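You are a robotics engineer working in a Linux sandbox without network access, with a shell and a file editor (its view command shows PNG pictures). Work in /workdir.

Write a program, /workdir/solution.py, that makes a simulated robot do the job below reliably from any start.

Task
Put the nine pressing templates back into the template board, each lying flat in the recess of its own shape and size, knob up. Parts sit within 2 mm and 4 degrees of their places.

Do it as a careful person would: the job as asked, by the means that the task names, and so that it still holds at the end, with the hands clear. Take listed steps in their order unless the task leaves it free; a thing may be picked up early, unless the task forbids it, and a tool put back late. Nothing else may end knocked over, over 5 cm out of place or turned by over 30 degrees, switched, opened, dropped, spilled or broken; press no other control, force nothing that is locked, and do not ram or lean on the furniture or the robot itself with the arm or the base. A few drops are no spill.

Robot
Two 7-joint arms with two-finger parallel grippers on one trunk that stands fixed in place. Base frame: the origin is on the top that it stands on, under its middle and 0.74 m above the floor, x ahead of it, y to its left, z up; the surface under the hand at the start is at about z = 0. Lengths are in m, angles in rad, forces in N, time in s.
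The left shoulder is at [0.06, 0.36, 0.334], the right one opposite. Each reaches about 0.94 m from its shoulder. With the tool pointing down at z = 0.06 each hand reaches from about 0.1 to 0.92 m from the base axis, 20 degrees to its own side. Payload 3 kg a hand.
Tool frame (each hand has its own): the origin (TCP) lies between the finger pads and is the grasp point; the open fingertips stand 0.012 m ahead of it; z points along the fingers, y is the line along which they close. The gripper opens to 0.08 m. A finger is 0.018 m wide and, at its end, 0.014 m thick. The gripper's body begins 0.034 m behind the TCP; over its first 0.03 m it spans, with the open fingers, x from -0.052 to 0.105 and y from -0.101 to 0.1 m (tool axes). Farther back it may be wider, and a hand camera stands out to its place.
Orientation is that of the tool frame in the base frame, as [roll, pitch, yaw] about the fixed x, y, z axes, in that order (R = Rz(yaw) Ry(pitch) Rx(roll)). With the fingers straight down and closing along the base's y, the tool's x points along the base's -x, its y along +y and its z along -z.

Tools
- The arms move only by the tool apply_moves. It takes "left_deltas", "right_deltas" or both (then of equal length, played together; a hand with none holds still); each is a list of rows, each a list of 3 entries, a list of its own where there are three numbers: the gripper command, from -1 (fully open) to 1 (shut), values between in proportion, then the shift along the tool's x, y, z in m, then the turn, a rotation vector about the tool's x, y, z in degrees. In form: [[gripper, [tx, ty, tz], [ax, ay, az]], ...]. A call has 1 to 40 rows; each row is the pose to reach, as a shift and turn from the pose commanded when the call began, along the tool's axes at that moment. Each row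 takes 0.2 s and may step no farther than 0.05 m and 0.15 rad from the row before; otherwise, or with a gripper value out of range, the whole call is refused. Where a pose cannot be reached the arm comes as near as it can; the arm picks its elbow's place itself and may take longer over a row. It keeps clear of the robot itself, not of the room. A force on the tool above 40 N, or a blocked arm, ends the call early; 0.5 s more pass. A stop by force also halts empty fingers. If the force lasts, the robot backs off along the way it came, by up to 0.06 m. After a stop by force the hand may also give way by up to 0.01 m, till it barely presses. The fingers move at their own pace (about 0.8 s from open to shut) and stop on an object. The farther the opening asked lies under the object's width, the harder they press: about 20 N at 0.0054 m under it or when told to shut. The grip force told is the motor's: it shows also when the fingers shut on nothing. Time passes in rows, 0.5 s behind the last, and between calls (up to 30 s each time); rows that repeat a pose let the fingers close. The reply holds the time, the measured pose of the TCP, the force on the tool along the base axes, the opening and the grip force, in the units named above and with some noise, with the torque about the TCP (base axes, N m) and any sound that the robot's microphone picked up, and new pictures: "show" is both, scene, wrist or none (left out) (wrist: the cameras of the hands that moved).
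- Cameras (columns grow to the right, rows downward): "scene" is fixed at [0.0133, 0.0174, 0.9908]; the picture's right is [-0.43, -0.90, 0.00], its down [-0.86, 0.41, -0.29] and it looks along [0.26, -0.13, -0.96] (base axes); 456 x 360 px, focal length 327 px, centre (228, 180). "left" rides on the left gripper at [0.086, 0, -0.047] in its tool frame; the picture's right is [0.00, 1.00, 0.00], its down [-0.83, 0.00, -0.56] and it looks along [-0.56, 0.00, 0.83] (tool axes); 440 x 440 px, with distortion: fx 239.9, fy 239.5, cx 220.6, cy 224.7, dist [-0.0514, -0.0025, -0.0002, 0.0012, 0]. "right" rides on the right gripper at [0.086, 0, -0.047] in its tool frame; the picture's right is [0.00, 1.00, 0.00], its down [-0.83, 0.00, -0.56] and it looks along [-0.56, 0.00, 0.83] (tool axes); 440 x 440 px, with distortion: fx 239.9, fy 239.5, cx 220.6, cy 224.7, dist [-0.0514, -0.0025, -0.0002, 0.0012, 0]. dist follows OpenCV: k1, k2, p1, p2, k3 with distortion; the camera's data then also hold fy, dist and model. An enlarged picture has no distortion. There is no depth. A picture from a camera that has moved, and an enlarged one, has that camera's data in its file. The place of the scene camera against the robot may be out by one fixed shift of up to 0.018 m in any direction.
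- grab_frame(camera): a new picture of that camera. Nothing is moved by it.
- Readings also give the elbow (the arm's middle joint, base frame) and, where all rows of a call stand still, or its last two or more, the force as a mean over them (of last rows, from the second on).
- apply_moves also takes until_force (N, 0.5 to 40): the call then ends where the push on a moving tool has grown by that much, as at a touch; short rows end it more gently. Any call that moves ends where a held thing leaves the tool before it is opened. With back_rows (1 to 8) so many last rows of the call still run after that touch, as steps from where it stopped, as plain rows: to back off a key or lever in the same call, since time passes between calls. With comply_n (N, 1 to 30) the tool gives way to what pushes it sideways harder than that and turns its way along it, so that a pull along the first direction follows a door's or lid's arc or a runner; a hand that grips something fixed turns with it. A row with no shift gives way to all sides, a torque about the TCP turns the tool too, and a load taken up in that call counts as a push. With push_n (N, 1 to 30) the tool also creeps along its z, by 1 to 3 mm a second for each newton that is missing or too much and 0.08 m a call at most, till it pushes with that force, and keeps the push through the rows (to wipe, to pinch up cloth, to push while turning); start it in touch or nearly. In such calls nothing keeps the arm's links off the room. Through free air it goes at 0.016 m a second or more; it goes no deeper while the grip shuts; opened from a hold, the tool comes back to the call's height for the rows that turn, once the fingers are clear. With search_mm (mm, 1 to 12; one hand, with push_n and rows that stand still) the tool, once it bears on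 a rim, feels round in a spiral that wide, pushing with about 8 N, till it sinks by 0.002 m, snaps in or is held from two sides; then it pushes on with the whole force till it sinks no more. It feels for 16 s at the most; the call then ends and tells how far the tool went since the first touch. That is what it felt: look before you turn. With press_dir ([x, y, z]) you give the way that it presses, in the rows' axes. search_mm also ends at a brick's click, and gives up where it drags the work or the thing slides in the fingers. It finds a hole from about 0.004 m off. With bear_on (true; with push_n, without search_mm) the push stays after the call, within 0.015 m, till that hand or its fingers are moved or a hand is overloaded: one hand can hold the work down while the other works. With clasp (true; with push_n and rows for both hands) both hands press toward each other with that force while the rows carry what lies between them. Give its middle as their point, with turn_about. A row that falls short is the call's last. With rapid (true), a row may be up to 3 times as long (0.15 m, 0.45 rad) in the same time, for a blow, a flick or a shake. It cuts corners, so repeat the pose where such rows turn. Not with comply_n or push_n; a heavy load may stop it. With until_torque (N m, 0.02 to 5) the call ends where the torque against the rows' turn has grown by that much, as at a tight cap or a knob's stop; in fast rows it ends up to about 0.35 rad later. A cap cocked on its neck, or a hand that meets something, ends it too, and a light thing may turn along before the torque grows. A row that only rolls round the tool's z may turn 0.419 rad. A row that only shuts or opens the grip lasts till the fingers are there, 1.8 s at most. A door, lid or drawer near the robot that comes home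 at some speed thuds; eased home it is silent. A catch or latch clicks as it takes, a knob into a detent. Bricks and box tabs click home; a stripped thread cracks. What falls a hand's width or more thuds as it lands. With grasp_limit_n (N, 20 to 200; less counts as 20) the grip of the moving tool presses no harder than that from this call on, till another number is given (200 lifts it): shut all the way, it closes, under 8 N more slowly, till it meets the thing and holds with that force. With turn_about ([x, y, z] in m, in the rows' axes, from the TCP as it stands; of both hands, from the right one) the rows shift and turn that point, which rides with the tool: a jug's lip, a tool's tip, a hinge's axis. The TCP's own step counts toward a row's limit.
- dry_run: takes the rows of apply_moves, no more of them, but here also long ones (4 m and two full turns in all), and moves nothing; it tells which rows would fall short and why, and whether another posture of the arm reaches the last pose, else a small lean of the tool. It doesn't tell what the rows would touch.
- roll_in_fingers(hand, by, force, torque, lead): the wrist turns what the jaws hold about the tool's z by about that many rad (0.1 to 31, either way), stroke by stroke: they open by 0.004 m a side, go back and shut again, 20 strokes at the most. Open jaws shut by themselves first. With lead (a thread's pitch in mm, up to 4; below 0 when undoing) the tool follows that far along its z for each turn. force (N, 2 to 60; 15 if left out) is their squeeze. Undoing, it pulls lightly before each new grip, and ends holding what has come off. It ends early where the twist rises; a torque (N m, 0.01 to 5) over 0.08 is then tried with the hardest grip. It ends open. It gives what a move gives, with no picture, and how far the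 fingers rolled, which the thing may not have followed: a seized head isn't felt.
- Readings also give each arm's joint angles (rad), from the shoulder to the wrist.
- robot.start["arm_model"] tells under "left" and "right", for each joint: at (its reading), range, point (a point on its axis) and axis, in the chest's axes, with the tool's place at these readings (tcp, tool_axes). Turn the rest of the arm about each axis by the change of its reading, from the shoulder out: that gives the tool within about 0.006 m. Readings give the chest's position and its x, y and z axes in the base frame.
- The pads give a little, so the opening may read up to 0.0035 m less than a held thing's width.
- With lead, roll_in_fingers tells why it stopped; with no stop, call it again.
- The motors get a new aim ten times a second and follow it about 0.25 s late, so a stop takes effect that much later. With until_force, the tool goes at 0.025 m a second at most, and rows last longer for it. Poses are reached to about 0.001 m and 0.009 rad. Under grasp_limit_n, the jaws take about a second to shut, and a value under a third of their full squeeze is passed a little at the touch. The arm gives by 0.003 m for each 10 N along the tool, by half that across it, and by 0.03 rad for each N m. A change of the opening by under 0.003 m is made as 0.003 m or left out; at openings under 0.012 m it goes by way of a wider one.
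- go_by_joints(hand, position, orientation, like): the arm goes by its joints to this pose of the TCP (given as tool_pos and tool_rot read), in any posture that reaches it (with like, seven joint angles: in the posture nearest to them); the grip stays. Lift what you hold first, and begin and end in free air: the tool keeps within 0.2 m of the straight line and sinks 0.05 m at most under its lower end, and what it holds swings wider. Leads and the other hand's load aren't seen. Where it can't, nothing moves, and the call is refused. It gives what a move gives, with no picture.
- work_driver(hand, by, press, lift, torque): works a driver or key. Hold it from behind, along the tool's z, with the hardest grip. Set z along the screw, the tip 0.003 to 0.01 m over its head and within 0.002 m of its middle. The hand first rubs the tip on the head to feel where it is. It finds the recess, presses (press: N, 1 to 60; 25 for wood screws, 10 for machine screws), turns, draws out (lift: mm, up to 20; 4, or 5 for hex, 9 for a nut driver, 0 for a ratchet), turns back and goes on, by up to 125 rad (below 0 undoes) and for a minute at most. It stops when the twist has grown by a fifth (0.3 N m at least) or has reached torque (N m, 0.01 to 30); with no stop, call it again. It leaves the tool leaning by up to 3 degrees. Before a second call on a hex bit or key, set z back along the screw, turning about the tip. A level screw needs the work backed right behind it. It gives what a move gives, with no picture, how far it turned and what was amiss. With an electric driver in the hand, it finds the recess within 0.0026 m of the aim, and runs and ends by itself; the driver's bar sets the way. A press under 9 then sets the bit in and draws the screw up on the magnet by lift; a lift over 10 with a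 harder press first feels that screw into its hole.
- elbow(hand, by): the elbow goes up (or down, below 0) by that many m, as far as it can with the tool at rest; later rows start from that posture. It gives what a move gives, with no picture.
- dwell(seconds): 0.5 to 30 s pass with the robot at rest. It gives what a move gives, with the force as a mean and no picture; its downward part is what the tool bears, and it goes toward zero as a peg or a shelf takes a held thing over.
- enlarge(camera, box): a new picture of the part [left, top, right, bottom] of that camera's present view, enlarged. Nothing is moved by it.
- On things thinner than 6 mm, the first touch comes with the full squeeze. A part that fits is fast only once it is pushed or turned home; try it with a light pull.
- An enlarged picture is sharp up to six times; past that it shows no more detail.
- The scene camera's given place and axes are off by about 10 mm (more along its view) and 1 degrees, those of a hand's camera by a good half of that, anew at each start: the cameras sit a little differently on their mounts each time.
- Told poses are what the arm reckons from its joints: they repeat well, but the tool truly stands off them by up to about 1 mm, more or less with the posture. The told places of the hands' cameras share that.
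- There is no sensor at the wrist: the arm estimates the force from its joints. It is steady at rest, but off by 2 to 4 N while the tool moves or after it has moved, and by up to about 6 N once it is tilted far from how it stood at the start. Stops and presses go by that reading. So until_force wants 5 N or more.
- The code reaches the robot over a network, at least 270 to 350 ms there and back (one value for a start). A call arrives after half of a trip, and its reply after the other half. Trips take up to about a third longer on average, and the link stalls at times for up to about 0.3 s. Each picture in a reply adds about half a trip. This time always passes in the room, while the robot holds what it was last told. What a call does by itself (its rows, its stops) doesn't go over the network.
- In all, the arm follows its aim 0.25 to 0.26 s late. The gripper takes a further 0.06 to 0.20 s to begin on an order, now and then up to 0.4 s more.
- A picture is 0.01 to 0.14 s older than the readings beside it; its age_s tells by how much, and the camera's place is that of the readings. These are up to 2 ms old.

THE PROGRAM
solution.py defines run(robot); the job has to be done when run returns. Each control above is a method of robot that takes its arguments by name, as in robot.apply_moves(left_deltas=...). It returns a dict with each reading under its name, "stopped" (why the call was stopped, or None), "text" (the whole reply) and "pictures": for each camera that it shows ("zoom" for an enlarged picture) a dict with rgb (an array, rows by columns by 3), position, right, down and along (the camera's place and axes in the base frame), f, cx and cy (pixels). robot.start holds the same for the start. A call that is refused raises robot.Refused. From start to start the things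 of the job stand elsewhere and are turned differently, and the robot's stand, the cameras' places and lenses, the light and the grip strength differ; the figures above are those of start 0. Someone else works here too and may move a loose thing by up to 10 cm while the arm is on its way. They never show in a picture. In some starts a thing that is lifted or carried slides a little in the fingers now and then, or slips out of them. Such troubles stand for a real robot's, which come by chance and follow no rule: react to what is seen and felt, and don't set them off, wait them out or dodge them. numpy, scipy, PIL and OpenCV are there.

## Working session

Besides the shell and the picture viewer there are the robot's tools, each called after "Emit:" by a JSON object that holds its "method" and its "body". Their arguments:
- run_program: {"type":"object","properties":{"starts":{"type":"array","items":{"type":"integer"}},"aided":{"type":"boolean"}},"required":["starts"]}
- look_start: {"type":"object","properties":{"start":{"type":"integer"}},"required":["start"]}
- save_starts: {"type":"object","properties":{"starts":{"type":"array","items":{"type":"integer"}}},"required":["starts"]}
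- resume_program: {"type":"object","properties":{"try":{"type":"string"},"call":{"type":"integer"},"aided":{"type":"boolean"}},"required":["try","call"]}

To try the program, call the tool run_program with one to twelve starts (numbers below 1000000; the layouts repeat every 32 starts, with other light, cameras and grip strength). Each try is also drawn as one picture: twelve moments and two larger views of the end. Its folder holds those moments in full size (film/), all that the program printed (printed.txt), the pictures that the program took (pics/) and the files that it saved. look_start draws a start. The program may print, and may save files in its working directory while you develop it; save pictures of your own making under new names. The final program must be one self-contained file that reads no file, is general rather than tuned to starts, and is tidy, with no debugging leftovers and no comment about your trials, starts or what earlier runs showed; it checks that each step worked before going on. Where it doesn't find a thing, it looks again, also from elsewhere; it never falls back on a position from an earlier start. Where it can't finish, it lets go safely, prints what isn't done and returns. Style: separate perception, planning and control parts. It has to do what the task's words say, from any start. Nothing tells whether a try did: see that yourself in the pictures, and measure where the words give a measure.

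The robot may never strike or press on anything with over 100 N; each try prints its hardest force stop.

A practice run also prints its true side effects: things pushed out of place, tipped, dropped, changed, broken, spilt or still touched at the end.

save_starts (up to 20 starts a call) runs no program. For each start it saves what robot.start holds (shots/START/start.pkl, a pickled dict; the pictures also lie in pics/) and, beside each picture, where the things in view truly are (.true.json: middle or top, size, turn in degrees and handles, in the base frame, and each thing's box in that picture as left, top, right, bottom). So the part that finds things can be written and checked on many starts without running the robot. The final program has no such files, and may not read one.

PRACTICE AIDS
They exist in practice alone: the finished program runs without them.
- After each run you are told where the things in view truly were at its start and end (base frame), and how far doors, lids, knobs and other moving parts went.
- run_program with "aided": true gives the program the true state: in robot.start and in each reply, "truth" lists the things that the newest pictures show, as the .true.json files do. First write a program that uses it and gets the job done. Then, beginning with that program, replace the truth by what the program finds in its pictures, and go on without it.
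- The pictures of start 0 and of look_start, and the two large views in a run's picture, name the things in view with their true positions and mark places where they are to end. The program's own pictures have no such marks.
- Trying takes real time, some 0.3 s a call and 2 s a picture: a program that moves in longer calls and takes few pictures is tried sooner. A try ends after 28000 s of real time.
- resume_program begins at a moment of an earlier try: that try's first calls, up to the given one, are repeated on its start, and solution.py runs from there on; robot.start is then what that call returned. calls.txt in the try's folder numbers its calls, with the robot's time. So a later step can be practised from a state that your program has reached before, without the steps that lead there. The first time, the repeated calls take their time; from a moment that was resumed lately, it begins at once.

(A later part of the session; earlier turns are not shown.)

```bash
cd /workdir && sed -n 361,700p parts/40_planning.py
```

```text
        if path:
            return [stop for a, b in zip(path, path[1:]) for stop in stops(nodes[a], nodes[b])]
    return None


def route_samples(hand, ends, spread, random):
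    """Postures near the straight way between two: raised, untwisted, and scattered."""
    samples = []
    for joints in ends:
        reach = tool_pose(hand, joints)[:2, 3] - SHOULDERS[hand][:2]
        facing = JOINT_SIGNS[hand][0] * math.atan2(reach[1], reach[0])
        for twist in (0.0, joints[4]):
            bend = 0.75 * math.cos(twist) ** 3 if math.cos(twist) > 0 else 0.45 * math.cos(twist)
            samples.append(np.array([facing, 0.2 - spread, 0.0, 2.3, twist, bend, joints[6]]))
            samples.append(np.array([facing, 0.35, 0.0, 2.5 - spread, twist, 0.45, joints[6]]))
    for joints in np.linspace(*ends, 7):
        for height in np.array([0.4, 1.0]) * spread ** 0.5 * 0.35:
            higher = postures(hand, raised(tool_pose(hand, joints), height))
            samples += list(higher[np.argsort(np.linalg.norm(higher - joints, axis=1))[:1]])
    seeds = np.r_[ends, np.reshape(samples, (-1, 7))]
    scattered = seeds[random.integers(len(seeds), size=40)] + random.normal(0, spread, (40, 7))
    samples = np.r_[seeds[2:], scattered]
    return samples[within_limits(samples)]


def lazy_shortest_path(lengths, is_open, checks=250):
    """The shortest path from node 0 to node 1, testing only the edges that it would use."""
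    tested = set()
    while len(tested) < checks:
        distances, before = dijkstra(lengths, indices=0, return_predecessors=True)
        if np.isinf(distances[1]):
            break
        path = [1]
        while path[0] != 0:
            path.insert(0, before[path[0]])
        for a, b in zip(path, path[1:]):
            if (a, b) not in tested:
                tested.add((a, b))
                if not is_open(a, b):
                    lengths[a, b] = lengths[b, a] = np.inf
                    break
        else:
            return path
    return None


def stops(start, end):
    """A straight way in joint space, cut into pieces over which the tool swings little."""
    pieces = math.ceil((np.abs(end - start) / (1.1, 0.9, 1.1, 1.1, 1.6, 1.4, 2.8)).max() + 1e-9)
    return list(np.linspace(start, end, pieces + 1)[1:])


# ---------------------------------------------------------------------------
# Planning: viewpoints, grasps and transfers
# ---------------------------------------------------------------------------

HOVER = 0.065
GRASP_HEIGHT = 0.0215
FINGERS_DOWN = np.diag([-1.0, 1.0, -1.0])
GRASP_YAWS = np.arange(36) * 2 * np.pi / 36
# Ways to take a knob: (lean about the closing line, offsets along the tool's x and z, cost).
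GRASP_STYLES = ((0.0, 0.0, 0.0, 0.0), (0.25, 0.0, 0.0, 0.8), (-0.2, 0.0, 0.0, 1.2))
# Ways that do for getting a template out of a corner, but not for putting it into its recess.
CORNER_STYLES = ((0.5, -0.002, 0.0, 2.0), (0.85, 0.0, -0.003, 2.0), (-0.36, 0.004, -0.002, 2.5),
                 (1.0, 0.002, -0.005, 3.0), (-0.48, 0.005, -0.005, 4.0))
HAND_COSTS = {"right": 0.0, "left": 1.0}
REGRASP_COST = 2.0
FLIP_COST = 3.0   # flipping the wrist swings a load high and wide


def camera_pose(position, target, roll):
    """A camera at a position that looks at a target, rolled about its line of sight."""
    along = np.subtract(target, position) / np.linalg.norm(np.subtract(target, position))
    down = rot_z(roll)[:, 0]
    right = np.cross(down, along) / np.linalg.norm(np.cross(down, along))
    return make_pose(np.c_[right, np.cross(along, right), along], position)


def viewing_stance(room, hand, target, offset, rolls=GRASP_YAWS[::2]):
    """The best posture in which a hand's camera looks at a target from about a given offset."""
    outward = np.r_[target[:2] - SHOULDERS[hand][:2], 0.0]
    outward /= np.linalg.norm(outward)
    best = Stance(np.inf)
    for shift, rise in ((0, 0), (-0.07, 0), (0.07, 0), (0, 0.08), (-0.15, 0.04), (0.14, 0.08),
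                        (-0.26, 0.08), (-0.4, 0.12)):
        detour = 12 * math.hypot(shift, rise)
        if detour < best.cost:
            position = target + offset + shift * outward + (0.0, 0.0, rise)
            for roll in rolls:
                pose = camera_pose(position, target, roll) @ inverse(HAND_CAMERA)
                stance = stance_at(room, hand, pose)
                if stance.cost + detour < best.cost:
                    best = Stance(stance.cost + detour, stance.joints)
    return best


def parking_stance(room, hand):
    """A posture high up and turned outward, out of the other arm's way."""
    turn = rot_z(math.copysign(0.55, SHOULDERS[hand][1]))
    return stance_at(room, hand, make_pose(turn @ FINGERS_DOWN,
                                           SHOULDERS[hand] + turn @ (0.38, 0.0, 0.11)))


def grasp_pose(yaw, style):
    """The tool's pose in a template's frame."""
    lean, across, along, _ = style
    return (make_pose(rot_z(yaw) @ FINGERS_DOWN @ rot_y(lean), (0.0, 0.0, GRASP_HEIGHT))
            @ make_pose(None, (across, 0.0, along)))


def grasp_costs(room, hand, pose, style):
    """Entry [wrist flipped, grasp yaw]: the cost of taking or leaving a template at a pose."""
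    costs = [[stance.cost for stance in stances_above(room, hand, pose @ grasp_pose(yaw, style))]
             for yaw in GRASP_YAWS]
    return np.transpose(costs) + (style[-1] + HAND_COSTS[hand]) / 2


def on_arrival(costs):
    """Grasp costs for a hand that comes with its wrist one way and may have to flip it."""
    return np.minimum(costs, costs[::-1] + FLIP_COST)


@dataclass
class Grasp:
    """Where the tool goes in a template's frame, and what the fingers close on."""
    tool: np.ndarray
    cost: float = 0.0
    hold: tuple = KNOB_HEAD           # the point that comes to lie midway between the fingers
    width: float = 2 * KNOB_RADIUS
    opening: float = KNOB_OPENING     # of the fingers as they come

    def grip(self):
        """The template's pose in the tool frame once the fingers have closed. They centre what
        they hold, and they square a plate that they pinch by its faces."""
        grip = inverse(self.tool)
        normal = grip[:3, 2]
        if abs(normal[1]) > 0.7:
            grip = make_pose(turn_toward(normal, (0.0, np.sign(normal[1]), 0.0))) @ grip
        return make_pose(None, (0.0, -moved(grip, self.hold)[1], 0.0)) @ grip


@dataclass
class Transfer:
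    """How to take a template, and where to leave it: at `spot` on the table, else in its seat."""
    cost: float
    hand: str = None
    grasp: Grasp = None
    flipped: bool = False
    spot: np.ndarray = None


def plan_transfer(room, pose, seat, spots):
    """The best way to bring a template to its seat, or to a spot from which that is easier."""
    best, picks = Transfer(np.inf), []
    for style, hand in itertools.product(GRASP_STYLES + CORNER_STYLES, HANDS):
        if style[-1] + HAND_COSTS[hand] >= best.cost:
            continue
        pick = grasp_costs(room, hand, pose, style)
        if np.isfinite(pick).any():
            picks.append((hand, style, pick))
        if np.isfinite(pick).any() and style in GRASP_STYLES:
            total = pick + on_arrival(grasp_costs(room, hand, seat, style))
            flipped, yaw = np.unravel_index(total.argmin(), total.shape)
            if total.min() < best.cost:
                grasp = Grasp(grasp_pose(GRASP_YAWS[yaw], style))
                best = Transfer(total.min(), hand, grasp, flipped)
    picks.sort(key=lambda option: option[2].min())
    if picks and picks[0][2].min() + REGRASP_COST + 1.0 < best.cost:
        best = min(best, plan_regrasp(room, picks[:2], seat, spots), key=lambda way: way.cost)
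    return best


def plan_regrasp(room, picks, seat, spots):
    """The best first step of a transfer in two, by way of one of the spots."""
    def by_turn(first, second):
        """Entry [turn, wrist, yaw]: one grasp at two places, the second turned by whole steps."""
        second = on_arrival(second)
        return np.array([first + np.roll(second, -turn, 1) for turn in range(len(GRASP_YAWS))])

    upright = GRASP_STYLES[0]
    places = {hand: grasp_costs(room, hand, seat, upright) for hand in HANDS}
    finisher = min(HANDS, key=lambda hand: places[hand].min())
    best = Transfer(np.inf)
    for spot in spots:
        again = grasp_costs(room, finisher, spot, upright)
        rest = by_turn(places[finisher], again).min((1, 2), keepdims=True)
        for hand, style, pick in picks:
            if rest.min() + pick.min() + REGRASP_COST < best.cost:
                same = hand == finisher and style == upright
                leave = again if same else grasp_costs(room, hand, spot, style)
                total = by_turn(pick, leave) + rest + REGRASP_COST
                turn, flipped, yaw = np.unravel_index(total.argmin(), total.shape)
                if total.min() < best.cost:
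                    best = Transfer(total.min(), hand, Grasp(grasp_pose(GRASP_YAWS[yaw], style)),
                                    flipped, spot @ make_pose(rot_z(GRASP_YAWS[turn])))
    return best


# ---------------------------------------------------------------------------
# Planning: fetching out a template that has toppled, leans on something or is hemmed in
# ---------------------------------------------------------------------------

LEVEL = 0.05           # the tilt up to which a template counts as lying flat
TOPPLED = 1.0          # the tilt from which a template counts as toppled
RIGHTING_TILT = 0.87   # let go at this tilt or less, a template falls onto its underside
SIDE_TILT = 2.2        # let go at this tilt, it comes to lie on its side
STEEPEST_LEAN = 1.15
PLAIN_STYLES = GRASP_STYLES + CORNER_STYLES[:3]
STEEP_STYLES = ((-0.85, 0.0, -0.003, 3.0), (-1.0, -0.002, -0.005, 4.0))
# Points of a finger's pad, along the tool's x and z.
PAD_POINTS = Grid.around((0.0, 0.0015), (0.009, 0.0105), 0.003).points().reshape(-1, 2)


def pinch_place(template, axes):
    """The point of a plate at which the fingers get a good hold and stay clear of the knob.
    The rows of `axes` are the tool's x and z in the plate's plane."""
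    places = Grid.around((0.0, 0.0), 0.04, 0.002).points().reshape(-1, 2)
    points, normals = border_samples(template.outline, 0.01)
    on_plate = ((places[:, None] + PAD_POINTS) @ axes @ normals.T < (points * normals).sum(1))
    to_knob = np.hypot(np.maximum(np.abs(places[:, 0]) - FINGER_WIDTH / 2, 0.0),
                       np.maximum(-places[:, 1] - FINGERTIP, 0.0))
    scores = (np.minimum(on_plate.all(-1).mean(1), 0.5) - 3 * np.abs(places[:, 0])
              - 5 * places[:, 1] - (to_knob < KNOB_RADIUS + 0.003))
    return np.r_[places[scores.argmax()] @ axes, PLATE_THICKNESS / 2]


def face_grasps(template, pose):
    """Grasps that pinch the two faces of a toppled template's plate."""
    facing, overhang = rot_z(math.atan2(pose[1, 2], pose[0, 2])), tilt_of(pose) - np.pi / 2
    for side, (lean, _, _, cost) in itertools.product((-1, 1), PLAIN_STYLES):
        def rotation(roll, turn=rot_z(side * np.pi / 2) @ FINGERS_DOWN @ rot_y(lean)):
            return pose[:3, :3].T @ facing @ rot_y(roll) @ turn

        place = pinch_place(template, rotation(overhang)[:2, ::2].T)
        for slack in np.arange(0.0, 0.7, 0.15):
            roll = overhang - math.copysign(slack, overhang)
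            yield Grasp(make_pose(rotation(roll), place), cost + 6 * slack, place, PLATE_THICKNESS)


def spans(template):
    """(Middle, direction, width) of the ways across a plate from an edge to what lies opposite."""
    for start, end in zip(template.outline, np.roll(template.outline, -1, 0)):
        length = math.dist(start, end)
        along = (end - start) / length
        outward = np.array([along[1], -along[0]])
        depths = (start - template.outline) @ outward
        width = depths.max()
        opposite = template.outline[depths > width - 0.0005].mean(0)
        if 0.003 < (opposite - start) @ along < length - 0.003 and width < FULL_OPENING - 0.014:
            yield (np.r_[opposite + outward * width / 2, PLATE_THICKNESS / 2], np.r_[outward, 0.0],
                   width)


def edge_grasps(template, pose):
    """Grasps across the plate of a template that is toppled or stands on its knob."""
    bulk, down = np.r_[template.plate_corners(), KNOB_POINTS], -pose[2, :3]
    for (middle, across, width), side in itertools.product(spans(template), (-1, 1)):
        if abs(across @ down) > 0.45:
            continue
        x_axis = np.cross(side * across, down) / np.linalg.norm(np.cross(across, down))
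        rotation = np.c_[x_axis, side * across, np.cross(x_axis, side * across)]
        for lean, _, _, cost in PLAIN_STYLES:
            tool = make_pose(rotation @ rot_y(lean), middle)
            fits = moved(inverse(tool), bulk)[:, 2].min() > 0.004 - PALM
            if fits and tilt_of(tool) > 0.15:   # the slant sets the way that it is to be turned
                yield Grasp(tool, cost + 0.5, middle, width, min(width + 0.022, FULL_OPENING))


def lying_knob_grasps(template, pose):
    """Grasps of a toppled template's knob, which a narrow plate leaves free."""
    facing = rot_z(math.atan2(-pose[1, 2], -pose[0, 2]))
    floor = moved(pose, template.plate_corners())[:, 2].min()
    for lean, cost in ((0.4, 0.0), (0.25, 0.5)):
        if tilt_of(pose) - lean < 1.6:
            tool = make_pose(facing @ FINGERS_DOWN @ rot_y(-lean), moved(pose, KNOB_HEAD))
            lowest = moved(tool, (FINGER_WIDTH / 2, 0.0, FINGERTIP))[2]
            yield Grasp(inverse(pose) @ drawn_back(tool, max(floor + 0.001 - lowest, 0.0)), cost)


def cornered_grasps(pose):
    """Grasps of an upright template's knob: steep ones, and wide ones that draw the knob in."""
    for style in GRASP_STYLES + CORNER_STYLES + STEEP_STYLES:
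        for tool in (grasp_pose(yaw, style) for yaw in GRASP_YAWS[::2]):
            if style not in GRASP_STYLES:
                yield Grasp(tool, style[-1])
            for aside in (-0.028, 0.028) if tilt_of(pose) < LEVEL else ():
                yield Grasp(tool @ make_pose(None, (0.0, aside, 0.0)), style[-1] + 3.0,
                            opening=FULL_OPENING)


def release_pose(template, grip):
    """The cost and the pose, over the origin, of letting a held template go: as level and as low
    as the hand allows, or else on its side."""
    upright = make_pose(FINGERS_DOWN) @ grip
    bulk, held = np.r_[template.plate_corners(), KNOB_POINTS], tilt_of(upright)
    options = []
    for tilt in np.minimum(np.r_[np.linspace(0.0, RIGHTING_TILT, 5), SIDE_TILT], held):
        if held - tilt < STEEPEST_LEAN:
            pose = make_pose(turn_toward(upright[:3, 2], (0.0, 0.0, 1.0), tilt) @ upright[:3, :3])
            hand = moved(pose @ inverse(grip), HAND_SPHERES[:, :3])[:, 2] - HAND_SPHERES[:, 3]
            lowest = moved(pose, bulk)[:, 2].min()
            fall = max(lowest + 0.005 - hand.min(), 0.0)
            options.append((1.5 * tilt + 100 * fall + 3.0 * (tilt > TOPPLED),
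                            raised(pose, fall - lowest)))
    return min(options, key=lambda option: option[0])


def plan_release(room, hand, template, grip, spots):
    """The best pose over one of the spots in which to let a held template go, if there is one."""
    pose, flipped = release_pose(template, grip)[1], is_flipped(room.joints[hand])
    poses = [spot @ make_pose(rot_z(yaw)) @ pose for spot in spots for yaw in GRASP_YAWS[::3]]
    costs = [stance_above(room, hand, pose @ inverse(grip), flipped).cost for pose in poses]
    return poses[np.argmin(costs)] if np.isfinite(costs).any() else None


def plan_rescue(room, template, pose, spots):
    """The best way to take a template anyhow and leave it on a spot, if possible knob up."""
    grasps = cornered_grasps(pose)
    if tilt_of(pose) > TOPPLED:
        grasps = itertools.chain(*(kind(template, pose)
                                   for kind in (lying_knob_grasps, face_grasps, edge_grasps)))
    picks = []
    for grasp in grasps:
        if room.admits(pose @ grasp.tool, finger_spheres(grasp.opening)):
            cost = grasp.cost + release_pose(template, grasp.grip())[0]
            picks += [Transfer(cost + stance.cost + HAND_COSTS[hand], hand, grasp, flipped)
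                      for hand in HANDS for flipped, stance in
                      enumerate(stances_above(room, hand, pose @ grasp.tool))
                      if stance.joints is not None]
    for pick in sorted(picks, key=lambda pick: pick.cost)[:8]:
        pick.spot = plan_release(room, pick.hand, template, pick.grasp.grip(), spots)
        if pick.spot is not None:
            return pick
    return Transfer(np.inf)
```

```bash
cd /workdir && cat parts/50_control.py; sed -n 332,346p parts/60_job.py; cat dev/harness.py
```

```text
# ---------------------------------------------------------------------------
# Control
# ---------------------------------------------------------------------------

TOUCH_FORCE = 8.0


class Setback(Exception):
    """A step didn't work out."""


class Balk(Setback):
    """The robot can't make a move from the posture chosen."""


class Bump(Setback):
    """An arm has met something on its way."""


class Impasse(Setback):
    """Trying again at once wouldn't help."""


class Arms:
    """The robot's moves and its latest readings."""

    def __init__(self, robot):
        self.robot, self.readings = robot, robot.start
        self.grips = dict.fromkeys(HANDS, -1.0)
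        self.spreads = dict.fromkeys(HANDS, FULL_OPENING)   # how wide the fingers last opened

    def call(self, name, **arguments):
        """Returns why the call was stopped, if it was."""
        try:
            self.readings = getattr(self.robot, name)(**arguments)
        except self.robot.Refused as refusal:
            raise Balk(f"{name} was refused: {refusal}") from None
        return self.readings["stopped"]

    def tool(self, hand):
        rotation = Rotation.from_euler("xyz", self.readings[hand + "_tool_rot"]).as_matrix()
        return make_pose(rotation, self.readings[hand + "_tool_pos"])

    def joints(self, hand):
        return np.array(self.readings[hand + "_joint angles"], float)

    def opening(self, hand):
        return float(self.readings[hand + "_gripper_width"])

    def holds(self, hand):
        """Whether shut fingers have something between them."""
        return self.opening(hand) > PLATE_THICKNESS / 4

    def row(self, hand, step):
        return [self.grips[hand], step[:3].tolist(), np.degrees(step[3:]).tolist()]

    def rows(self, hand, targets, pace):
        rows, start = [], np.zeros(6)
        for target in targets:
            end = to_step(inverse(self.tool(hand)) @ target)
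            shift, turn = np.linalg.norm((end - start).reshape(2, 3), axis=1)
            count = int(np.clip(np.ceil(max(shift / pace, turn / 0.1)), 1, 38 // len(targets)))
            rows += [self.row(hand, step) for step in np.linspace(start, end, count + 1)[1:]]
            start = end
        return rows

    def can_reach(self, hand, targets):
        rows = [self.row(hand, to_step(inverse(self.tool(hand)) @ target)) for target in targets]
        try:
            return "every row is in reach" in self.robot.dry_run(**{hand + "_deltas": rows})["text"]
        except self.robot.Refused:
            return False

    def move(self, hand, *targets, pace=0.015, **options):
        """Straight moves, by `pace` metres a row. Returns why they were stopped, if they were."""
        rows = self.rows(hand, targets, pace)
        return self.call("apply_moves", **{hand + "_deltas": rows + rows[-1:]}, show="none",
                         **options)

    def move_exactly(self, hand, target, tolerance):
        """A straight move through free air, with corrections of what is left over."""
        for _ in range(4):
            stopped = self.move(hand, target)
            if stopped:
                raise Setback(f"the move was stopped: {stopped}")
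            if is_near(self.tool(hand), target, tolerance, 15 * tolerance):
                return
        if not is_near(self.tool(hand), target, tolerance + 0.0015, 0.025):
            raise Balk("the hand didn't get to its place")

    def swing(self, hand, joints):
        """A move in joint space."""
        pose = tool_pose(hand, joints)
        stopped = self.call("go_by_joints", hand=hand, position=pose[:3, 3].tolist(),
                            orientation=Rotation.from_matrix(pose[:3, :3]).as_euler("xyz").tolist(),
                            like=joints.tolist())
        if stopped:
            raise (Bump if "force" in stopped else Setback)(f"the move was stopped: {stopped}")

    def command_fingers(self, hand, grip):
        if grip != self.grips[hand]:
            self.grips[hand] = grip
            self.call("apply_moves", **{hand + "_deltas": [self.row(hand, np.zeros(6))]},
                      show="none")

    def open(self, hand, spread=None):
        """Open the fingers, as wide as last time unless told otherwise."""
        self.spreads[hand] = spread or self.spreads[hand]
        self.command_fingers(hand, 1 - 2 * self.spreads[hand] / FULL_OPENING)

    def shut(self, hand):
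        self.command_fingers(hand, 1.0)

    def rest(self):
        self.call("dwell", seconds=0.6)


class Cameras:
    """The robot's pictures, as views with what is known of each camera applied."""

    def __init__(self, arms):
        self.arms = arms
        self.mounts = {}
        self.whole_pictures = {camera: [] for camera in HANDS}
        self.greys = {camera: np.zeros(3) for camera in HANDS}

    def scene(self):
        view = View(self.arms.robot.grab_frame(camera="scene")["pictures"]["scene"])
        view.grey = find_grey([view.rgb])
        return view

    def shoot(self, hand, centre=None, radius=None):
        """A hand camera's whole picture, or the part that shows a ball about a point."""
        self.arms.rest()
        box = self.box(hand, centre, radius)
        picture = self.arms.robot.enlarge(camera=hand, box=box)["pictures"]["zoom"]
        view = View(picture, self.arms.tool(hand), self.arms.opening(hand))
        if centre is None and hand not in self.mounts:
            self.whole_pictures[hand].append(view.rgb)
            self.greys[hand] = find_grey(self.whole_pictures[hand])
        return self.adjusted(hand, view)

    def box(self, hand, centre, radius):
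        lens = self.arms.robot.start["pictures"][hand]
        size = np.array(lens["rgb"].shape[1::-1])
        if centre is None:
            return [0, 0, *size.tolist()]
        camera = self.arms.tool(hand) @ HAND_CAMERA @ self.mounts.get(hand, np.eye(4))
        local = moved(inverse(camera), centre)
        scale = lens["f"] / max(local[2], 0.02)
        half = int(np.clip(radius * scale, size.min() / 12 + 1, size.min() / 2))
        middle = np.clip(local[:2] * scale + (lens["cx"], lens["cy"]), half, size - half).astype(int)
        return np.r_[middle - half, middle + half].tolist()

    def adjusted(self, hand, view):
        view.pose = view.told_pose @ self.mounts.get(hand, np.eye(4))
        view.grey = self.greys[hand]
        solids = [moved(view.tool, points) for points in gripper_solids(view.opening)]
        view.hidden = view.silhouette(solids, 0.0012 if hand in self.mounts else 0.007)
        return view

    def search_closely(self, template, views, place, reach):
        fit = self.search(template, views, Grid.around(place, reach, 0.0015))
        return fit and refit_template(template, views, fit.pose, self.room.board)

    def was_clear(self, place):
        """Whether the survey saw nothing but bare table or the board at a place."""
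        around = self.table_grid.index(place[:2] + circle(0.015, 6)).T
        return (over_board(self.room.board, place, 0.04)
                or ndimage.map_coordinates(self.bare, around, order=0).any())

    def without_felt(self, template, view):
        return without_felt(template, view, self.room.board, set(TEMPLATES) - self.seated)

    def clues(self, template, view, target, anywhere):


# ===== development harness (not part of the final program) =====
import pickle, time, traceback
np.set_printoptions(precision=2, suppress=True, linewidth=200)
LOG, EVENTS, STATE = [], [], {'truth': {}, 'pic': -1}
def desc(T): return f'{(T[:3,3]*1000).round(1)} y{np.degrees(yaw_of(T)):.1f} t{np.degrees(tilt_of(T)):.1f}'
def sdesc(T):
    s = to_step(T); return f'{(s[:3]*1000).round(1)} {np.degrees(s[3:]).round(1)}'
_notes = open('notes.txt', 'w')
def note(*a): print(f"[{STATE.get('t',0):.0f}s c{len(LOG)} p{STATE['pic']}]", *a, file=_notes, flush=True)
_print = print
def print(*a, **k):
    _print(*a, **k)
    if 'file' not in k: note('##', *a)
class Logged:
    def __init__(s, robot):
        s._r, s.start, s.Refused = robot, robot.start, robot.Refused
    def __getattr__(s, name):
        def f(**k):
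            try: r = getattr(s._r, name)(**k)
            except s._r.Refused as e:
                LOG.append((name, k, str(e))); note('REFUSED', name, e); raise
            LOG.append((name, k, {a: b for a, b in r.items() if a != 'pictures'}))
            STATE['t'] = r.get('time_s', STATE.get('t', 0))
            if r.get('pictures'): STATE['pic'] += 1
            for t in r.get('truth') or []: STATE['truth'][t['name']] = t
            if name == 'dry_run' and 'every row is in' not in r['text']: note('DRY', r['text'][:300])
            if r.get('stopped'): note('stopped', name, r['stopped'][:80])
            if name == 'go_by_joints':
                d = np.array(r[k['hand'] + '_joint angles']) - k['like']
                if abs(d).max() > 0.2: note('posture off', np.array(k['like']), d)
            return r
        return f
PICS = []
_vinit = View.__init__
def _view_init(s, picture, *a):
    _vinit(s, picture, *a); s.id = len(PICS); PICS.append(({k: v for k, v in picture.items() if k != 'rgb'}, cv2.imencode('.png', np.asarray(picture['rgb']))[1], a))
View.__init__ = _view_init
def freeze(x):
    if isinstance(x, View): return ('view', x.id, x.pose.copy(), x.grey.copy(), np.packbits(x.hidden))
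    if isinstance(x, Template): return ('template', x.name)
    if isinstance(x, Fit): return ('fit', x.pose, x.support, x.count, x.information)
    if isinstance(x, Grid): return ('grid', x.corner, x.cell, x.shape)
    if isinstance(x, (list, tuple, set)): return [freeze(v) for v in x]
    if isinstance(x, dict): return [(freeze(k), freeze(v)) for k, v in x.items()]
    return x.copy() if isinstance(x, np.ndarray) else x
def truth_of(name):
    t = STATE['truth'].get(name + ' template')
    return '' if t is None else f"TRUE {np.array(t['centre'])*1000} y{t['yaw']} t{t.get('tilt')}"
def spy(name, tell, owner=None):
    f = getattr(owner, name) if owner else globals()[name]
    def g(*a, **k):
        t0 = time.time(); before = freeze(a[1:] if owner else a)
        r = f(*a, **k)
        if not owner and name in ('fit_grip', 'is_seated', 'fit_seated', 'refit_template', 'calibrate_mount', 'fit_fallen'): EVENTS.append((name, before, freeze(r), dict(STATE['truth'])))
        text = tell(r, *a)
        if text: note(name, text, f'({time.time()-t0:.1f}s)')
        return r
    setattr(owner, name, g) if owner else globals().__setitem__(name, g)
def _seated(r, t, view, board):
    seat = board @ t.seat; m = TemplateModel(t, sunk=True); f = fit_pose(m, [view], seat, SEAT_PLAY, CLOSE_SEARCH[1:]); g = fit_pose(m, [view], f.pose, SEAT_LEEWAY, CLOSE_SEARCH[1:])
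    return f'{t.name} {r} sup {f.support:.2f} n{f.count} {sdesc(inverse(seat) @ f.pose)} tilt {np.degrees(tilt_of(inverse(board) @ g.pose)):.1f} {truth_of(t.name)}'
def _farseated(r, t, views, board):
    if len(views) == 1: return
    return f'{t.name} ' + ('None' if r is None else f'sup {r.support:.2f} n{r.count} {sdesc(inverse(board @ t.seat) @ r.pose)}') + f' {truth_of(t.name)}'
def _board(r, job, view, extra=()):
    if r is None: return 'None'
    EVENTS.append(('sight_board', freeze([view, job.seated, list(job.loose.items()) + list(extra)]), r, dict(STATE['truth'])))
    f = fit_pose(job.board_model(extra), [view], r, FLAT, CLOSE_SEARCH[-1:])
    return f'{desc(r)} sup {f.support:.2f} n{f.count}'
spy('fit_grip', lambda r, t, v, g: f'{t.name} sup {r.support:.2f} n{r.count} change {sdesc(inverse(g) @ inverse(v.tool) @ r.pose)} w{v.opening}')
spy('is_seated', _seated)
spy('fit_seated', _farseated)
spy('refit_template', lambda r, t, v, g, b: f'{t.name} ' + ('None' if r is None else f'sup {r.support:.2f} n{r.count} {desc(r.pose)} {truth_of(t.name)}'))
spy('calibrate_mount', lambda r, s: f'{sdesc(r[0])} board {desc(r[1])} {[(round(f.support, 2), f.count) for _, f in s]}')
spy('search', lambda r, job, t, *a: f'{t.name} {r and desc(r.pose)} {r and round(r.support, 2)}', Job)
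spy('clues', lambda r, job, t, *a: f'{t.name} {np.array(r).round(3).tolist()} {truth_of(t.name)}', Job)
spy('examine', lambda r, job, t, p: f'{t.name} at {p} -> {None if r is None else desc(r.pose)} {truth_of(t.name)}', Job)
spy('fit_fallen', lambda r, t, v, p: f'{t.name} {len(v)} views ' + ('None' if r is None else f'sup {r.support:.2f} n{r.count} {desc(r.pose)}'))
spy('plan_rescue', lambda r, room, t, p, s: f'{t.name} {r.cost:.1f} {r.hand} ' + ('' if r.hand is None else f'tool {desc(p @ r.grasp.tool)} grasp {r.grasp.tool[:3,3]*1000} w{r.grasp.width*1000:.0f} o{r.grasp.opening*1000:.0f} -> {desc(r.spot)}'))
spy('plan', lambda r, job, t, spots: (spots or r.hand is None) and f'{t.name} {r.cost:.1f} {r.hand} flip {int(r.flipped)} lean {0 if r.hand is None else np.pi - tilt_of(r.grasp.tool):.2f} spot {None if r.spot is None else desc(r.spot)}', Job)
spy('sight_board', _board, Job)
spy('search_moved_board', lambda r, *a: 'None' if r is None else desc(r), Job)
spy('plan_route', lambda r, room, h, g, l, ref: (r is None or len(ref)) and f'{h} refused {len(ref)} stops {r and len(r)} from {room.joints[h]} to {g}')
spy('lower', lambda r, job, st, pose, ab: f'height {r*1000:.1f} off {sdesc(inverse(pose) @ job.arms.tool(job.load.hand) @ job.load.grip)} F{job.arms.readings[job.load.hand + "_force"]} q{job.arms.joints(job.load.hand)}', Job)
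def _heights(r, job):
    EVENTS.append(('survey', freeze([job.loose, job.room.board, job.bare, job.table_grid, job.cameras.mounts, job.cameras.greys]), None, dict(STATE['truth'])))
spy('survey', _heights, Job)
spy('map_heights', lambda r, *a: EVENTS.append(('heights', None, np.maximum(*r), None)))
_run = run
def run(robot):
    try:
        _run(Logged(robot))
    except Exception:
        traceback.print_exc(); note(traceback.format_exc()); raise
    finally:
        pickle.dump(dict(log=LOG, events=EVENTS, pics=PICS, start={k: v for k, v in robot.start.items() if k != 'pictures'}), open('log.pkl', 'wb'))
```

```bash
cd /workdir && cat parts/20_perception.py
```

```text
# ---------------------------------------------------------------------------
# Perception: pictures and colours
# ---------------------------------------------------------------------------

TINT_AXES = np.array([[1, -1, 0], [1, 1, -2], [1, 1, 1]]).T / np.array([2 ** 0.5, 6 ** 0.5, 3])


def tints(rgb):
    """Two log-colour components, which shade leaves alone, and the log-lightness."""
    return np.log(rgb + 8.0) @ TINT_AXES


def find_grey(rgb_pictures):
    """The tint that grey things have in a camera."""
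    colours = np.concatenate([tints(rgb[::3, ::3].reshape(-1, 3)) for rgb in rgb_pictures])
    colours = colours[(colours[:, 2] > 4.2) & (colours[:, 2] < 5.4), :2]
    grey = np.array([0.015, 0.045])
    for radius in (0.15, 0.10, 0.06, 0.04):
        near = colours[np.linalg.norm(colours - grey, axis=1) < radius]
        if len(near) > 20:
            grey = np.median(near, 0)
    return np.r_[grey, 0.0]


def ramp(values, low, high):
    return np.clip((values - low) / (high - low), 0.0, 1.0)


def disc(radius):
    return cv2.getStructuringElement(cv2.MORPH_ELLIPSE, (2 * radius + 1,) * 2)


def hue_likeness(colours, tint, spread):
    """How far colours share a tint's hue and have at least a good part of its strength."""
    strength = np.linalg.norm(tint)
    along = colours[..., :2] @ tint / strength
    across = colours[..., :2] @ np.array([-tint[1], tint[0]]) / strength
    width = spread * (0.3 + np.abs(along))
    return np.exp(-0.5 * (across / width) ** 2) * ramp(along / strength, 0.35, 0.7)


def black_likeness(colours, lightness):
    """How far colours are neutral and no lighter than the given log-lightness."""
    neutral = 1 - ramp(np.linalg.norm(colours[..., :2], axis=-1), 0.10, 0.22)
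    return neutral * (1 - ramp(colours[..., 2] - lightness, 0.12, 0.40))


@dataclass
class Grid:
    """A patch of the table as an array: rows run along x, columns along y."""
    corner: np.ndarray
    cell: float
    shape: tuple

    @classmethod
    def around(cls, centre, reach, cell):
        reach = np.broadcast_to(reach, 2)
        return cls(np.asarray(centre[:2]) - reach, cell, tuple(int(2 * r / cell) + 1 for r in reach))

    def points(self):
        return np.moveaxis(np.indices(self.shape), 0, -1) * self.cell + self.corner

    def place(self, index):
        return self.corner + np.asarray(index) * self.cell

    def index(self, points):
        return (np.asarray(points)[..., :2] - self.corner) / self.cell


class View:
    """A picture without distortion, its camera's pose, and what the hand hides in it."""

    def __init__(self, picture, tool=None, opening=None):
        self.rgb = cv2.GaussianBlur(np.asarray(picture["rgb"], np.float32), (0, 0), 0.6)
        axes = np.c_[picture["right"], picture["down"], picture["along"]]
        self.told_pose = make_pose(Rotation.from_matrix(axes).as_matrix(), picture["position"])
        self.pose = self.told_pose
        self.focal = float(picture["f"])
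        self.centre = np.array([picture["cx"], picture["cy"]]) - 0.5
        self.size = np.array(self.rgb.shape[1::-1])
        self.grey = np.zeros(3)
        self.hidden = np.zeros(self.rgb.shape[:2], np.uint8)
        self.tool, self.opening = tool, opening

    @property
    def position(self):
        return self.pose[:3, 3]

    def local(self, points):
        return (np.asarray(points, float) - self.position) @ self.pose[:3, :3]

    def project(self, points):
        local = self.local(points)
        return local[..., :2] / np.maximum(local[..., 2:], 1e-3) * self.focal + self.centre

    def rays(self, pixels):
        flat = (pixels - self.centre) / self.focal
        return np.concatenate([flat, np.ones_like(flat[..., :1])], -1) @ self.pose[:3, :3].T

    def pixels_per_metre(self, point):
        return self.focal / max(self.local(point)[2], 0.02)

    def silhouette(self, solids, margin):
        """Mask of convex solids, grown by a margin in metres."""
        mask = np.zeros_like(self.hidden)
        for points in solids:
            if self.local(points)[:, 2].min() < 0.003:
                continue
            hull = cv2.convexHull(np.round(self.project(points)).astype(np.int32))
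            cv2.fillConvexPoly(mask, hull, 1)
            width = 2 * margin * self.pixels_per_metre(points.mean(0))
            cv2.polylines(mask, [hull], True, 1, int(np.clip(width, 1, 200)))
        return mask

    def shows(self, pixels, covered=None):
        """Which pixels lie in the picture and are not hidden."""
        hidden = self.hidden if covered is None else self.hidden | covered
        inside = ((pixels >= 3) & (pixels < self.size - 4)).all(-1)
        index = np.where(inside[..., None], pixels + 0.5, 0).astype(int)
        return inside & (hidden[index[..., 1], index[..., 0]] == 0)

    def sample(self, pixels):
        """Colours at a two-dimensional array of pixels."""
        return cv2.remap(self.rgb, np.clip(pixels, -9, 9999).astype(np.float32), None,
                         cv2.INTER_LINEAR, borderMode=cv2.BORDER_REPLICATE)

    def colours(self, rgb):
        return tints(rgb) - self.grey

    def median_colour(self, points, covered=None):
        pixels = self.project(points)
        pixels = pixels[self.shows(pixels, covered)]
        if len(pixels) < 4:
            return None
        return np.median(self.colours(self.sample(pixels[None])[0]), 0)

    def from_above(self, grid, z):
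        """The colours of a level plane on a grid, and where the picture shows it."""
        points = np.dstack([grid.points(), np.full(grid.shape, z)])
        pixels = self.project(points)
        return self.colours(self.sample(pixels)), self.shows(pixels)


# ---------------------------------------------------------------------------
# Perception: fitting a shape to its edges
# ---------------------------------------------------------------------------

@dataclass
class Fit:
    pose: np.ndarray
    support: float            # share of the visible outline that has an edge where it should
    count: int                # number of such edge points
    information: np.ndarray   # inverse covariance of a step from the pose

    def spread(self):
        """Standard deviations of the pose's shift and turn along its own axes."""
        return np.sqrt(np.diag(np.linalg.inv(self.information)))


def best_fit(fits):
    return max(filter(None, fits), key=lambda fit: fit.support, default=None)


class TemplateModel:
    """The outline of a plate, as the border of its colour."""

    def __init__(self, template, sunk=False):
        self.template, self.sunk = template, sunk
        self.darkening = sunk and not template.is_black
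        self.points, self.normals = border_samples(template.outline, 0.0015)
        self.inner = np.r_[self.points - 0.002 * self.normals, self.points - 0.004 * self.normals]

    def outline(self, view, pose):
        """Points of the outline, their normals, and the inner edge of the side seen there."""
        eye, face = moved(inverse(pose), view.position), self.face_seen(view, pose)
        side_seen = (((eye[:2] - self.points) * self.normals).sum(1) > 0) & (not self.sunk)
        return (at_height(self.points, np.where(side_seen, PLATE_THICKNESS - face, face)),
                self.normals, at_height(self.points, face))

    @staticmethod
    def face_seen(view, pose):
        """The height, in the template's frame, of the face that is turned to the camera."""
        return PLATE_THICKNESS * (moved(inverse(pose), view.position)[2] > 0)

    def covered(self, view, pose):
        return view.silhouette([moved(pose, KNOB_POINTS)], 0.0015)

    def colour(self, view, pose):
        """The colour inside the outline, if it is this template's."""
        inner = moved(pose, at_height(self.inner, self.face_seen(view, pose)))
        colour = view.median_colour(inner, self.covered(view, pose))
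        if colour is None:
            return None
        if self.template.is_black:
            return colour if np.linalg.norm(colour[:2]) < 0.15 else None
        return colour if hue_likeness(colour, self.template.tint, 0.14) > 0.3 else None

    def likeness(self, view, pose):
        colour = self.colour(view, pose)
        if self.template.is_black:
            lightness = 4.2 if colour is None else colour[2]
            return lambda colours: black_likeness(colours, lightness)
        if colour is None:
            return lambda colours: hue_likeness(colours, self.template.tint, 0.12)
        return lambda colours: hue_likeness(colours, colour[:2], 0.06)


class BoardModel:
    """The board's outline and its empty recesses, as the border of the wood."""
    darkening = False

    def __init__(self, filled=(), loose=()):
        """`loose` holds (template, pose) of those that may hide a part of the board."""
        self.loose = [moved(pose, points) for template, pose in loose
                      for points in (template.plate_corners(), KNOB_POINTS)]
        self.rim, self.rim_normals = border_samples(BOARD_OUTLINE, 0.005)
        self.filled = list(filled)
        self.walls, self.wall_normals = np.zeros((0, 2)), np.zeros((0, 2))
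        for template in TEMPLATES:
            if template not in self.filled:
                points, normals = border_samples(template.outline + template.seat[:2, 3], 0.0025)
                self.walls = np.r_[self.walls, points]
                self.wall_normals = np.r_[self.wall_normals, normals]

    def outline(self, view, pose):
        eye = moved(inverse(pose), view.position)
        side_seen = ((eye[:2] - self.rim) * self.rim_normals).sum(1) > 0
        slope = ((eye[:2] - self.walls) * self.wall_normals).sum(1) / eye[2]
        level = RECESS_WALL[np.argmin(RECESS_WALL[:, 0] + slope[:, None] * RECESS_WALL[:, 1], 1)]
        walls = at_height(self.walls + level[:, :1] * self.wall_normals, -level[:, 1])
        points = np.r_[at_height(self.rim, side_seen * -BOARD_HEIGHT), walls]
        return points, np.r_[self.rim_normals, -self.wall_normals], points

    def covered(self, view, pose):
        knobs = [moved(pose @ template.seat, KNOB_POINTS) for template in self.filled]
        return view.silhouette(knobs + self.loose, 0.002)

    def likeness(self, view, pose):
        return lambda colours: hue_likeness(colours, WOOD_TINT, 0.13)


def find_edges(view, outer, inner, normals, reach, likeness, darkening):
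    """Along each normal, the offset in pixels at which a colour ends (nan where it doesn't).
    A side face of any colour may lie between the `inner` pixels and the `outer` ones.
    With `darkening` the colour ends at a dark gap, whatever hue that has."""
    offsets = np.arange(-reach - 3.0, reach + 3.01, 0.5)
    along = normals[:, None, ::-1] * (1, -1)

    def profile(pixels):
        lines = pixels[:, None] + offsets[:, None] * normals[:, None]
        rgb = sum(view.sample(lines + k * along) for k in (-1.2, 0.0, 1.2)) / 3
        return rgb, likeness(view.colours(rgb)), rgb[:, 7:-3] - rgb[:, 3:-7]

    (rgb, outside, outer_step), (_, inside, inner_step) = profile(outer), profile(inner)
    outer_change, inner_change = np.linalg.norm((outer_step, inner_step), axis=-1)
    change = outer_change + inner_change
    border = inside[:, :-10] - outside[:, 10:]
    if darkening:
        border = inside[:, :-10] * ((outer_step * rgb[:, :-10] ** 2).sum(-1) < 0)
    peak = (change[:, 1:-1] >= change[:, :-2]) & (change[:, 1:-1] >= change[:, 2:])
    usable = peak & (border[:, 1:-1] > 0.3) & (change[:, 1:-1] > 9.0)
    strength = np.log1p(outer_change / 3) + 0.7 * np.log1p(inner_change / 3)
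    nearness = 1 - 0.3 * (offsets[6:-6] / max(reach, 1.0)) ** 2
    score = usable * (np.sqrt(np.abs(border)) * strength)[:, 1:-1] * nearness
    best = score.argmax(1) + 1
    rows = np.arange(len(best))
    before, top, after = (change[rows, best + k] for k in (-1, 0, 1))
    fine = np.clip(0.5 * (after - before) / np.maximum(2 * top - before - after, 1e-6), -1, 1)
    return np.where(score.max(1) > 0, offsets[best + 5] + 0.5 * fine, np.nan)


def measure_outline(model, view, pose, reach):
    """Visible outline points of a model, their picture normals and the edges found for them."""
    points, normals, inner = model.outline(view, pose)
    pixels, inner = view.project(moved(pose, points)), view.project(moved(pose, inner))
    covered = model.covered(view, pose)
    shown = view.shows(pixels, covered) & view.shows(inner, covered)
    if not shown.any():
        return np.zeros((0, 3)), np.zeros((0, 2)), np.zeros((0, 2))
    points, normals, pixels = points[shown], at_height(normals[shown], 0.0), pixels[shown]
    outward = view.project(moved(pose, points + 1e-4 * normals)) - pixels
    along = view.project(moved(pose, points + 1e-4 * np.cross(normals, (0, 0, 1)))) - pixels
    across = along[:, ::-1] * (1, -1) / np.linalg.norm(along, axis=1, keepdims=True)
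    across *= np.sign((across * outward).sum(1, keepdims=True))
    scale = np.median([view.pixels_per_metre(p) for p in moved(pose, points[::8])])
    offsets = find_edges(view, pixels, inner[shown], across, round(np.clip(reach * scale, 2, 60)),
                         model.likeness(view, pose), model.darkening)
    return points, across, pixels + offsets[:, None] * across


def edge_errors(view, pose, points, across, edges):
    """Distances in pixels from outline points to their edges, and their change with the pose."""
    local = view.local(moved(pose, points))
    errors = ((edges - view.project(moved(pose, points))) * across).sum(1)
    pull = np.c_[across, -(across * local[:, :2]).sum(1) / local[:, 2]] * view.focal / local[:, 2:]
    pull = pull @ view.pose[:3, :3].T @ pose[:3, :3]
    return errors, np.c_[pull, np.cross(points, pull)]


EDGE_NOISE = 1.5   # pixels; generous, since neighbouring edge points err together


def stiffness_of(leeway, frame):
    """The inverse covariance of a step whose parts in another frame have the given spreads."""
    turn, shift = frame[:3, :3], frame[:3, 3]
    into_frame = np.block([[turn, np.cross(shift, turn.T).T], [np.zeros((3, 3)), turn]])
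    return into_frame.T @ np.diag(1 / np.square(leeway)) @ into_frame


def fit_pose(model, views, guess, leeway, reaches, frame=np.eye(4)):
    """Fit a model to its edges. `leeway` is how far each part of the guess may be off: shift and
    turn in axes in which the model has the pose `frame`. `reaches` tells how far to search for
    the edges in successive rounds."""
    stiffness = stiffness_of(leeway, frame)
    pose, information, hits, total = guess, stiffness, 0, 0
    for reach in reaches:
        outlines = [measure_outline(model, view, pose, reach) for view in views]
        total = sum(len(points) for points, _, _ in outlines)
        for _ in range(5):
            information, hits = stiffness.copy(), 0
            pull = -stiffness @ to_step(inverse(guess) @ pose)
            for view, (points, across, edges) in zip(views, outlines):
                found = ~np.isnan(edges[:, 0])
                errors, slopes = edge_errors(view, pose, points[found], across[found], edges[found])
                scale = view.pixels_per_metre(pose[:3, 3])
                weights = (1 + (errors / max(0.8, 0.3 * reach * scale)) ** 2) ** -2 / EDGE_NOISE ** 2
                information += slopes.T @ (slopes * weights[:, None])
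                pull += slopes.T @ (errors * weights)
                hits += int((np.abs(errors) < max(1.0, 0.0005 * scale)).sum())
            pose = pose @ from_step(np.linalg.solve(information, pull))
    return Fit(pose, hits / max(total, 1), hits, information)


FLAT = np.array([0.03, 0.03, 0.001, 0.002, 0.002, 0.5])
LYING = np.array([0.03, 0.03, 0.003, 0.02, 0.02, 0.5])
NUDGED = np.array([0.01, 0.01, 0.002, 0.004, 0.004, 0.05])
FREE = np.array([0.03, 0.03, 0.03, 0.3, 0.3, 0.5])
WIDE_SEARCH = (0.008, 0.005, 0.003, 0.0015, 0.0008, 0.0008)
CLOSE_SEARCH = (0.003, 0.0015, 0.0008, 0.0008)


# ---------------------------------------------------------------------------
# Perception: finding the board and the templates
# ---------------------------------------------------------------------------

def turned_patterns(paint, radius, cell, count):
    """A pattern drawn at `count` yaws. `paint(canvas, to_pixels)` draws it."""
    half = int(radius / cell) + 1
    for yaw in np.arange(count) * 2 * np.pi / count:
        def to_pixels(polygon, turn=rot_z(yaw)[:2, :2]):
            return np.round((polygon @ turn.T / cell + half)[:, ::-1] * 16).astype(np.int32)
        canvas = np.zeros((2 * half + 1, 2 * half + 1), np.float32)
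        paint(canvas, to_pixels)
        yield yaw, canvas / np.abs(canvas).sum()


def best_matches(evidence, patterns):
    """For each cell the best score among the patterns centred there, and that pattern's yaw."""
    scores = np.full(evidence.shape, -1.0, np.float32)
    yaws = np.zeros(evidence.shape)
    for yaw, pattern in patterns:
        score = cv2.filter2D(evidence.astype(np.float32), -1, pattern,
                             borderType=cv2.BORDER_CONSTANT)
        yaws[score > scores] = yaw
        scores = np.maximum(scores, score)
    return scores, yaws


def paint_board(canvas, to_pixels):
    cv2.fillConvexPoly(canvas, to_pixels(BOARD_OUTLINE * 1.13), -1.0, shift=4)
    cv2.fillConvexPoly(canvas, to_pixels(BOARD_OUTLINE), 1.0, shift=4)
    for template in TEMPLATES:
        cv2.fillConvexPoly(canvas, to_pixels(template.outline + template.seat[:2, 3]), -2.0, shift=4)


def search_board(model, view, grid):
    """Find the board anywhere on a grid; all six parts of its pose are fitted."""
    colours, shown = view.from_above(grid, BOARD_HEIGHT)
    evidence = (2 * hue_likeness(colours, WOOD_TINT, 0.15) - 1) * shown
    scores, yaws = best_matches(evidence, turned_patterns(paint_board, 0.205, grid.cell, 90))
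    index = np.unravel_index(scores.argmax(), scores.shape)
    guess = flat_pose(*grid.place(index), BOARD_HEIGHT, yaws[index])
    fit = fit_pose(model, [view], guess, (0.03, 0.03, 0.02, 0.03, 0.03, 0.2),
                   (0.012,) + WIDE_SEARCH)
    return fit if scores[index] > 0.1 and fit.support > 0.45 and fit.count > 60 else None


def plate_evidence(template, colours, cell, contrast=0.65):
    """How much each cell of a view from above looks like this template's plate. A black
    one has to be darker than its ground by about `contrast`, in log-lightness."""
    if not template.is_black:
        return hue_likeness(colours, template.tint, 0.12)
    size = int(0.05 / cell) | 1
    lightness = cv2.GaussianBlur(colours[..., 2].astype(np.float32), (0, 0), 1.0)
    ground = ndimage.grey_opening(ndimage.grey_closing(lightness, size), size // 2)
    return black_likeness(colours, ground - contrast)


def has_knob(model, view, pose):
    """Whether a pale knob is seen on a plate of the template's colour."""
    plate = model.colour(view, pose)
    top, neck = (view.median_colour(moved(pose, at_height(circle(0.003), z)))
                 for z in (KNOB_TOP, KNOB_TOP - KNOB_RADIUS))
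    if plate is None or top is None or neck is None or np.linalg.norm(top[:2]) > 0.2:
        return False
    if model.template.is_black:
        return top[2] > plate[2] + 0.45 and neck[2] > plate[2] + 0.15
    return top[2] > plate[2] - 0.15


def nearest_views(views, point, count):
    """The views that show a point and its surroundings largest."""
    around = point + at_height(circle(0.03, 6), 0.0)
    showing = [view for view in views if view.shows(view.project(around)).sum() >= 4]
    return sorted(showing, key=lambda view: np.linalg.norm(view.position - point) / view.focal)[:count]


def is_template(model, views, fit):
    """Whether a fit has the outline, the colour and the knob of its template."""
    return (fit.support > 0.55 and fit.count > 25
            and any(has_knob(model, view, fit.pose) for view in views))


def search_template(template, views, grid, z):
    """Fits of a template lying about flat at about height z anywhere on a grid."""
    likeness, shown = 0.0, 0
    for view in views:
        colours, in_view = view.from_above(grid, z + PLATE_THICKNESS)
        likeness, shown = likeness + plate_evidence(template, colours, grid.cell) * in_view, shown + in_view
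    likeness, shown = likeness / np.maximum(shown, 1), shown > 0
    size = int(0.04 / grid.cell)
    density = cv2.blur(likeness, (size, size))
    peaks = np.argwhere((density > 0.15) & (density == ndimage.maximum_filter(density, size)))

    def paint(canvas, to_pixels):
        outline = to_pixels(template.outline)
        cv2.polylines(canvas, [outline], True, -1.0, size // 2, shift=4)
        cv2.fillConvexPoly(canvas, outline, 1.5, shift=4)
        cv2.fillConvexPoly(canvas, to_pixels(circle(0.01)), 0.0, shift=4)

    patterns = list(turned_patterns(paint, 0.054, grid.cell, 60))
    evidence, half, guesses = (2 * likeness - 1) * shown, int(0.07 / grid.cell), []
    for peak in sorted(peaks, key=lambda peak: -density[tuple(peak)])[:30]:
        low = np.maximum(peak - half, 0)
        patch = evidence[low[0]:peak[0] + half + 1, low[1]:peak[1] + half + 1]
        for first in range(0, len(patterns), 10):
            scores, yaws = best_matches(patch, patterns[first:first + 10])
            index = np.unravel_index(scores.argmax(), scores.shape)
            guesses.append((scores[index], flat_pose(*grid.place(low + index), z, yaws[index])))

    model, fits, tried = TemplateModel(template), [], []
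    for score, guess in sorted(guesses, key=lambda option: -option[0]):
        near = nearest_views(views, guess[:3, 3], 2)
        if (score > 0.3 and len(tried) < 12 and any(model.colour(view, guess) is not None for view in near)
                and not any(is_near(guess, other, 0.006, 0.25) for other in tried)):
            tried.append(guess)
            fit = fit_pose(model, near, guess, LYING, WIDE_SEARCH[1:])
            if is_template(model, near, fit):
                fits.append(fit)
    return fits


def without_felt(template, view, board, recesses):
    """For the black template, a view in which the recesses of some templates count as hidden,
    since it doesn't stand out against their felt."""
    if template.is_black:
        floors = [moved(board @ other.seat, other.plate_corners()) for other in recesses]
        view = copy.copy(view)
        view.hidden = view.hidden | view.silhouette(floors, 0.001)
    return view


def refit_template(template, views, guess, board):
    """The pose of a loose template near a guess: flat on the table or the board, unless it is
    seen not to be."""
    model = TemplateModel(template)
    plain = [without_felt(template, view, board, set(TEMPLATES) - {template}) for view in views]
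    free = fit_pose(model, plain, guess, FREE, WIDE_SEARCH)
    place, levels, bias = free.pose[:3, 3], (0.0,), 0.1
    if over_board(board, place):
        levels, bias = (BOARD_HEIGHT, BOARD_HEIGHT - RECESS_DEPTH), 0.03
    sight = place - views[0].position
    guesses = [flat_pose(*(place + sight * (z - place[2]) / sight[2]), yaw_of(free.pose))
               for z in levels] + [levelled(guess, z) for z in levels]
    flat = best_fit(fit_pose(model, plain, start, FLAT, CLOSE_SEARCH) for start in guesses)
    fit = flat if flat.support > free.support - bias else free
    return fit if is_template(model, views, fit) else None


# How far a held template may be off, in the tool's axes: the pads keep it centred and square.
STEADY_GRIP = np.array([0.0008, 0.0007, 0.0012, 0.01, 0.015, 0.03])
SLIPPED_GRIP = np.array([0.003, 0.001, 0.004, 0.025, 0.2, 0.4])


def fit_grip(template, view, grip):
    """The fit of a held template whose pose in the tool frame was last `grip`."""
    model, guess = TemplateModel(template), view.tool @ grip
    steady = fit_pose(model, [view], guess, STEADY_GRIP, CLOSE_SEARCH, grip)
    if steady.support > 0.95:
        return steady
    slips = [(0, 0, drop, 0, pitch, turn) for drop, pitch, turn in
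             ((0, 0, 0), (0.004, 0, 0), (0, -0.2, 0), (0, 0.2, 0), (0, 0, -0.3), (0, 0, 0.3))]
    slipped = max((fit_pose(model, [view], view.tool @ from_step(slip) @ grip, SLIPPED_GRIP,
                            WIDE_SEARCH, grip) for slip in np.array(slips)),
                  key=lambda fit: fit.count * fit.support)
    return slipped if slipped.support > steady.support + 0.08 else steady


SEAT_PLAY = np.array([0.001, 0.001, 0.0007, 0.005, 0.005, 0.02])
SEAT_LEEWAY = np.array([0.003, 0.003, 0.003, 0.06, 0.06, 0.1])


def fit_seated(template, views, board):
    """The fit of a template that lies in its recess, if it is seen there."""
    seat, model = board @ template.seat, TemplateModel(template, sunk=True)
    fit = fit_pose(model, views, seat, SEAT_PLAY, CLOSE_SEARCH[1:])
    return fit if is_template(model, views, fit) and is_near(fit.pose, seat, 0.002, 0.04) else None


def is_seated(template, view, board):
    """Whether a close picture shows a template lying level in its recess."""
    fit = fit_seated(template, [view], board)
    if fit is None or fit.support < (0.6 if template.is_black else 0.8):
        return False
    free = fit_pose(TemplateModel(template, sunk=True), [view], fit.pose, SEAT_LEEWAY,
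                    CLOSE_SEARCH[1:])
    heights = moved(inverse(board) @ free.pose, at_height(template.outline, 0.0))[:, 2]
    if template.is_black:   # its edges stand out little against the gap and the felt
        return np.ptp(heights) < 0.0028 or fit.support > 0.9
    return np.ptp(heights) < 0.0018
```

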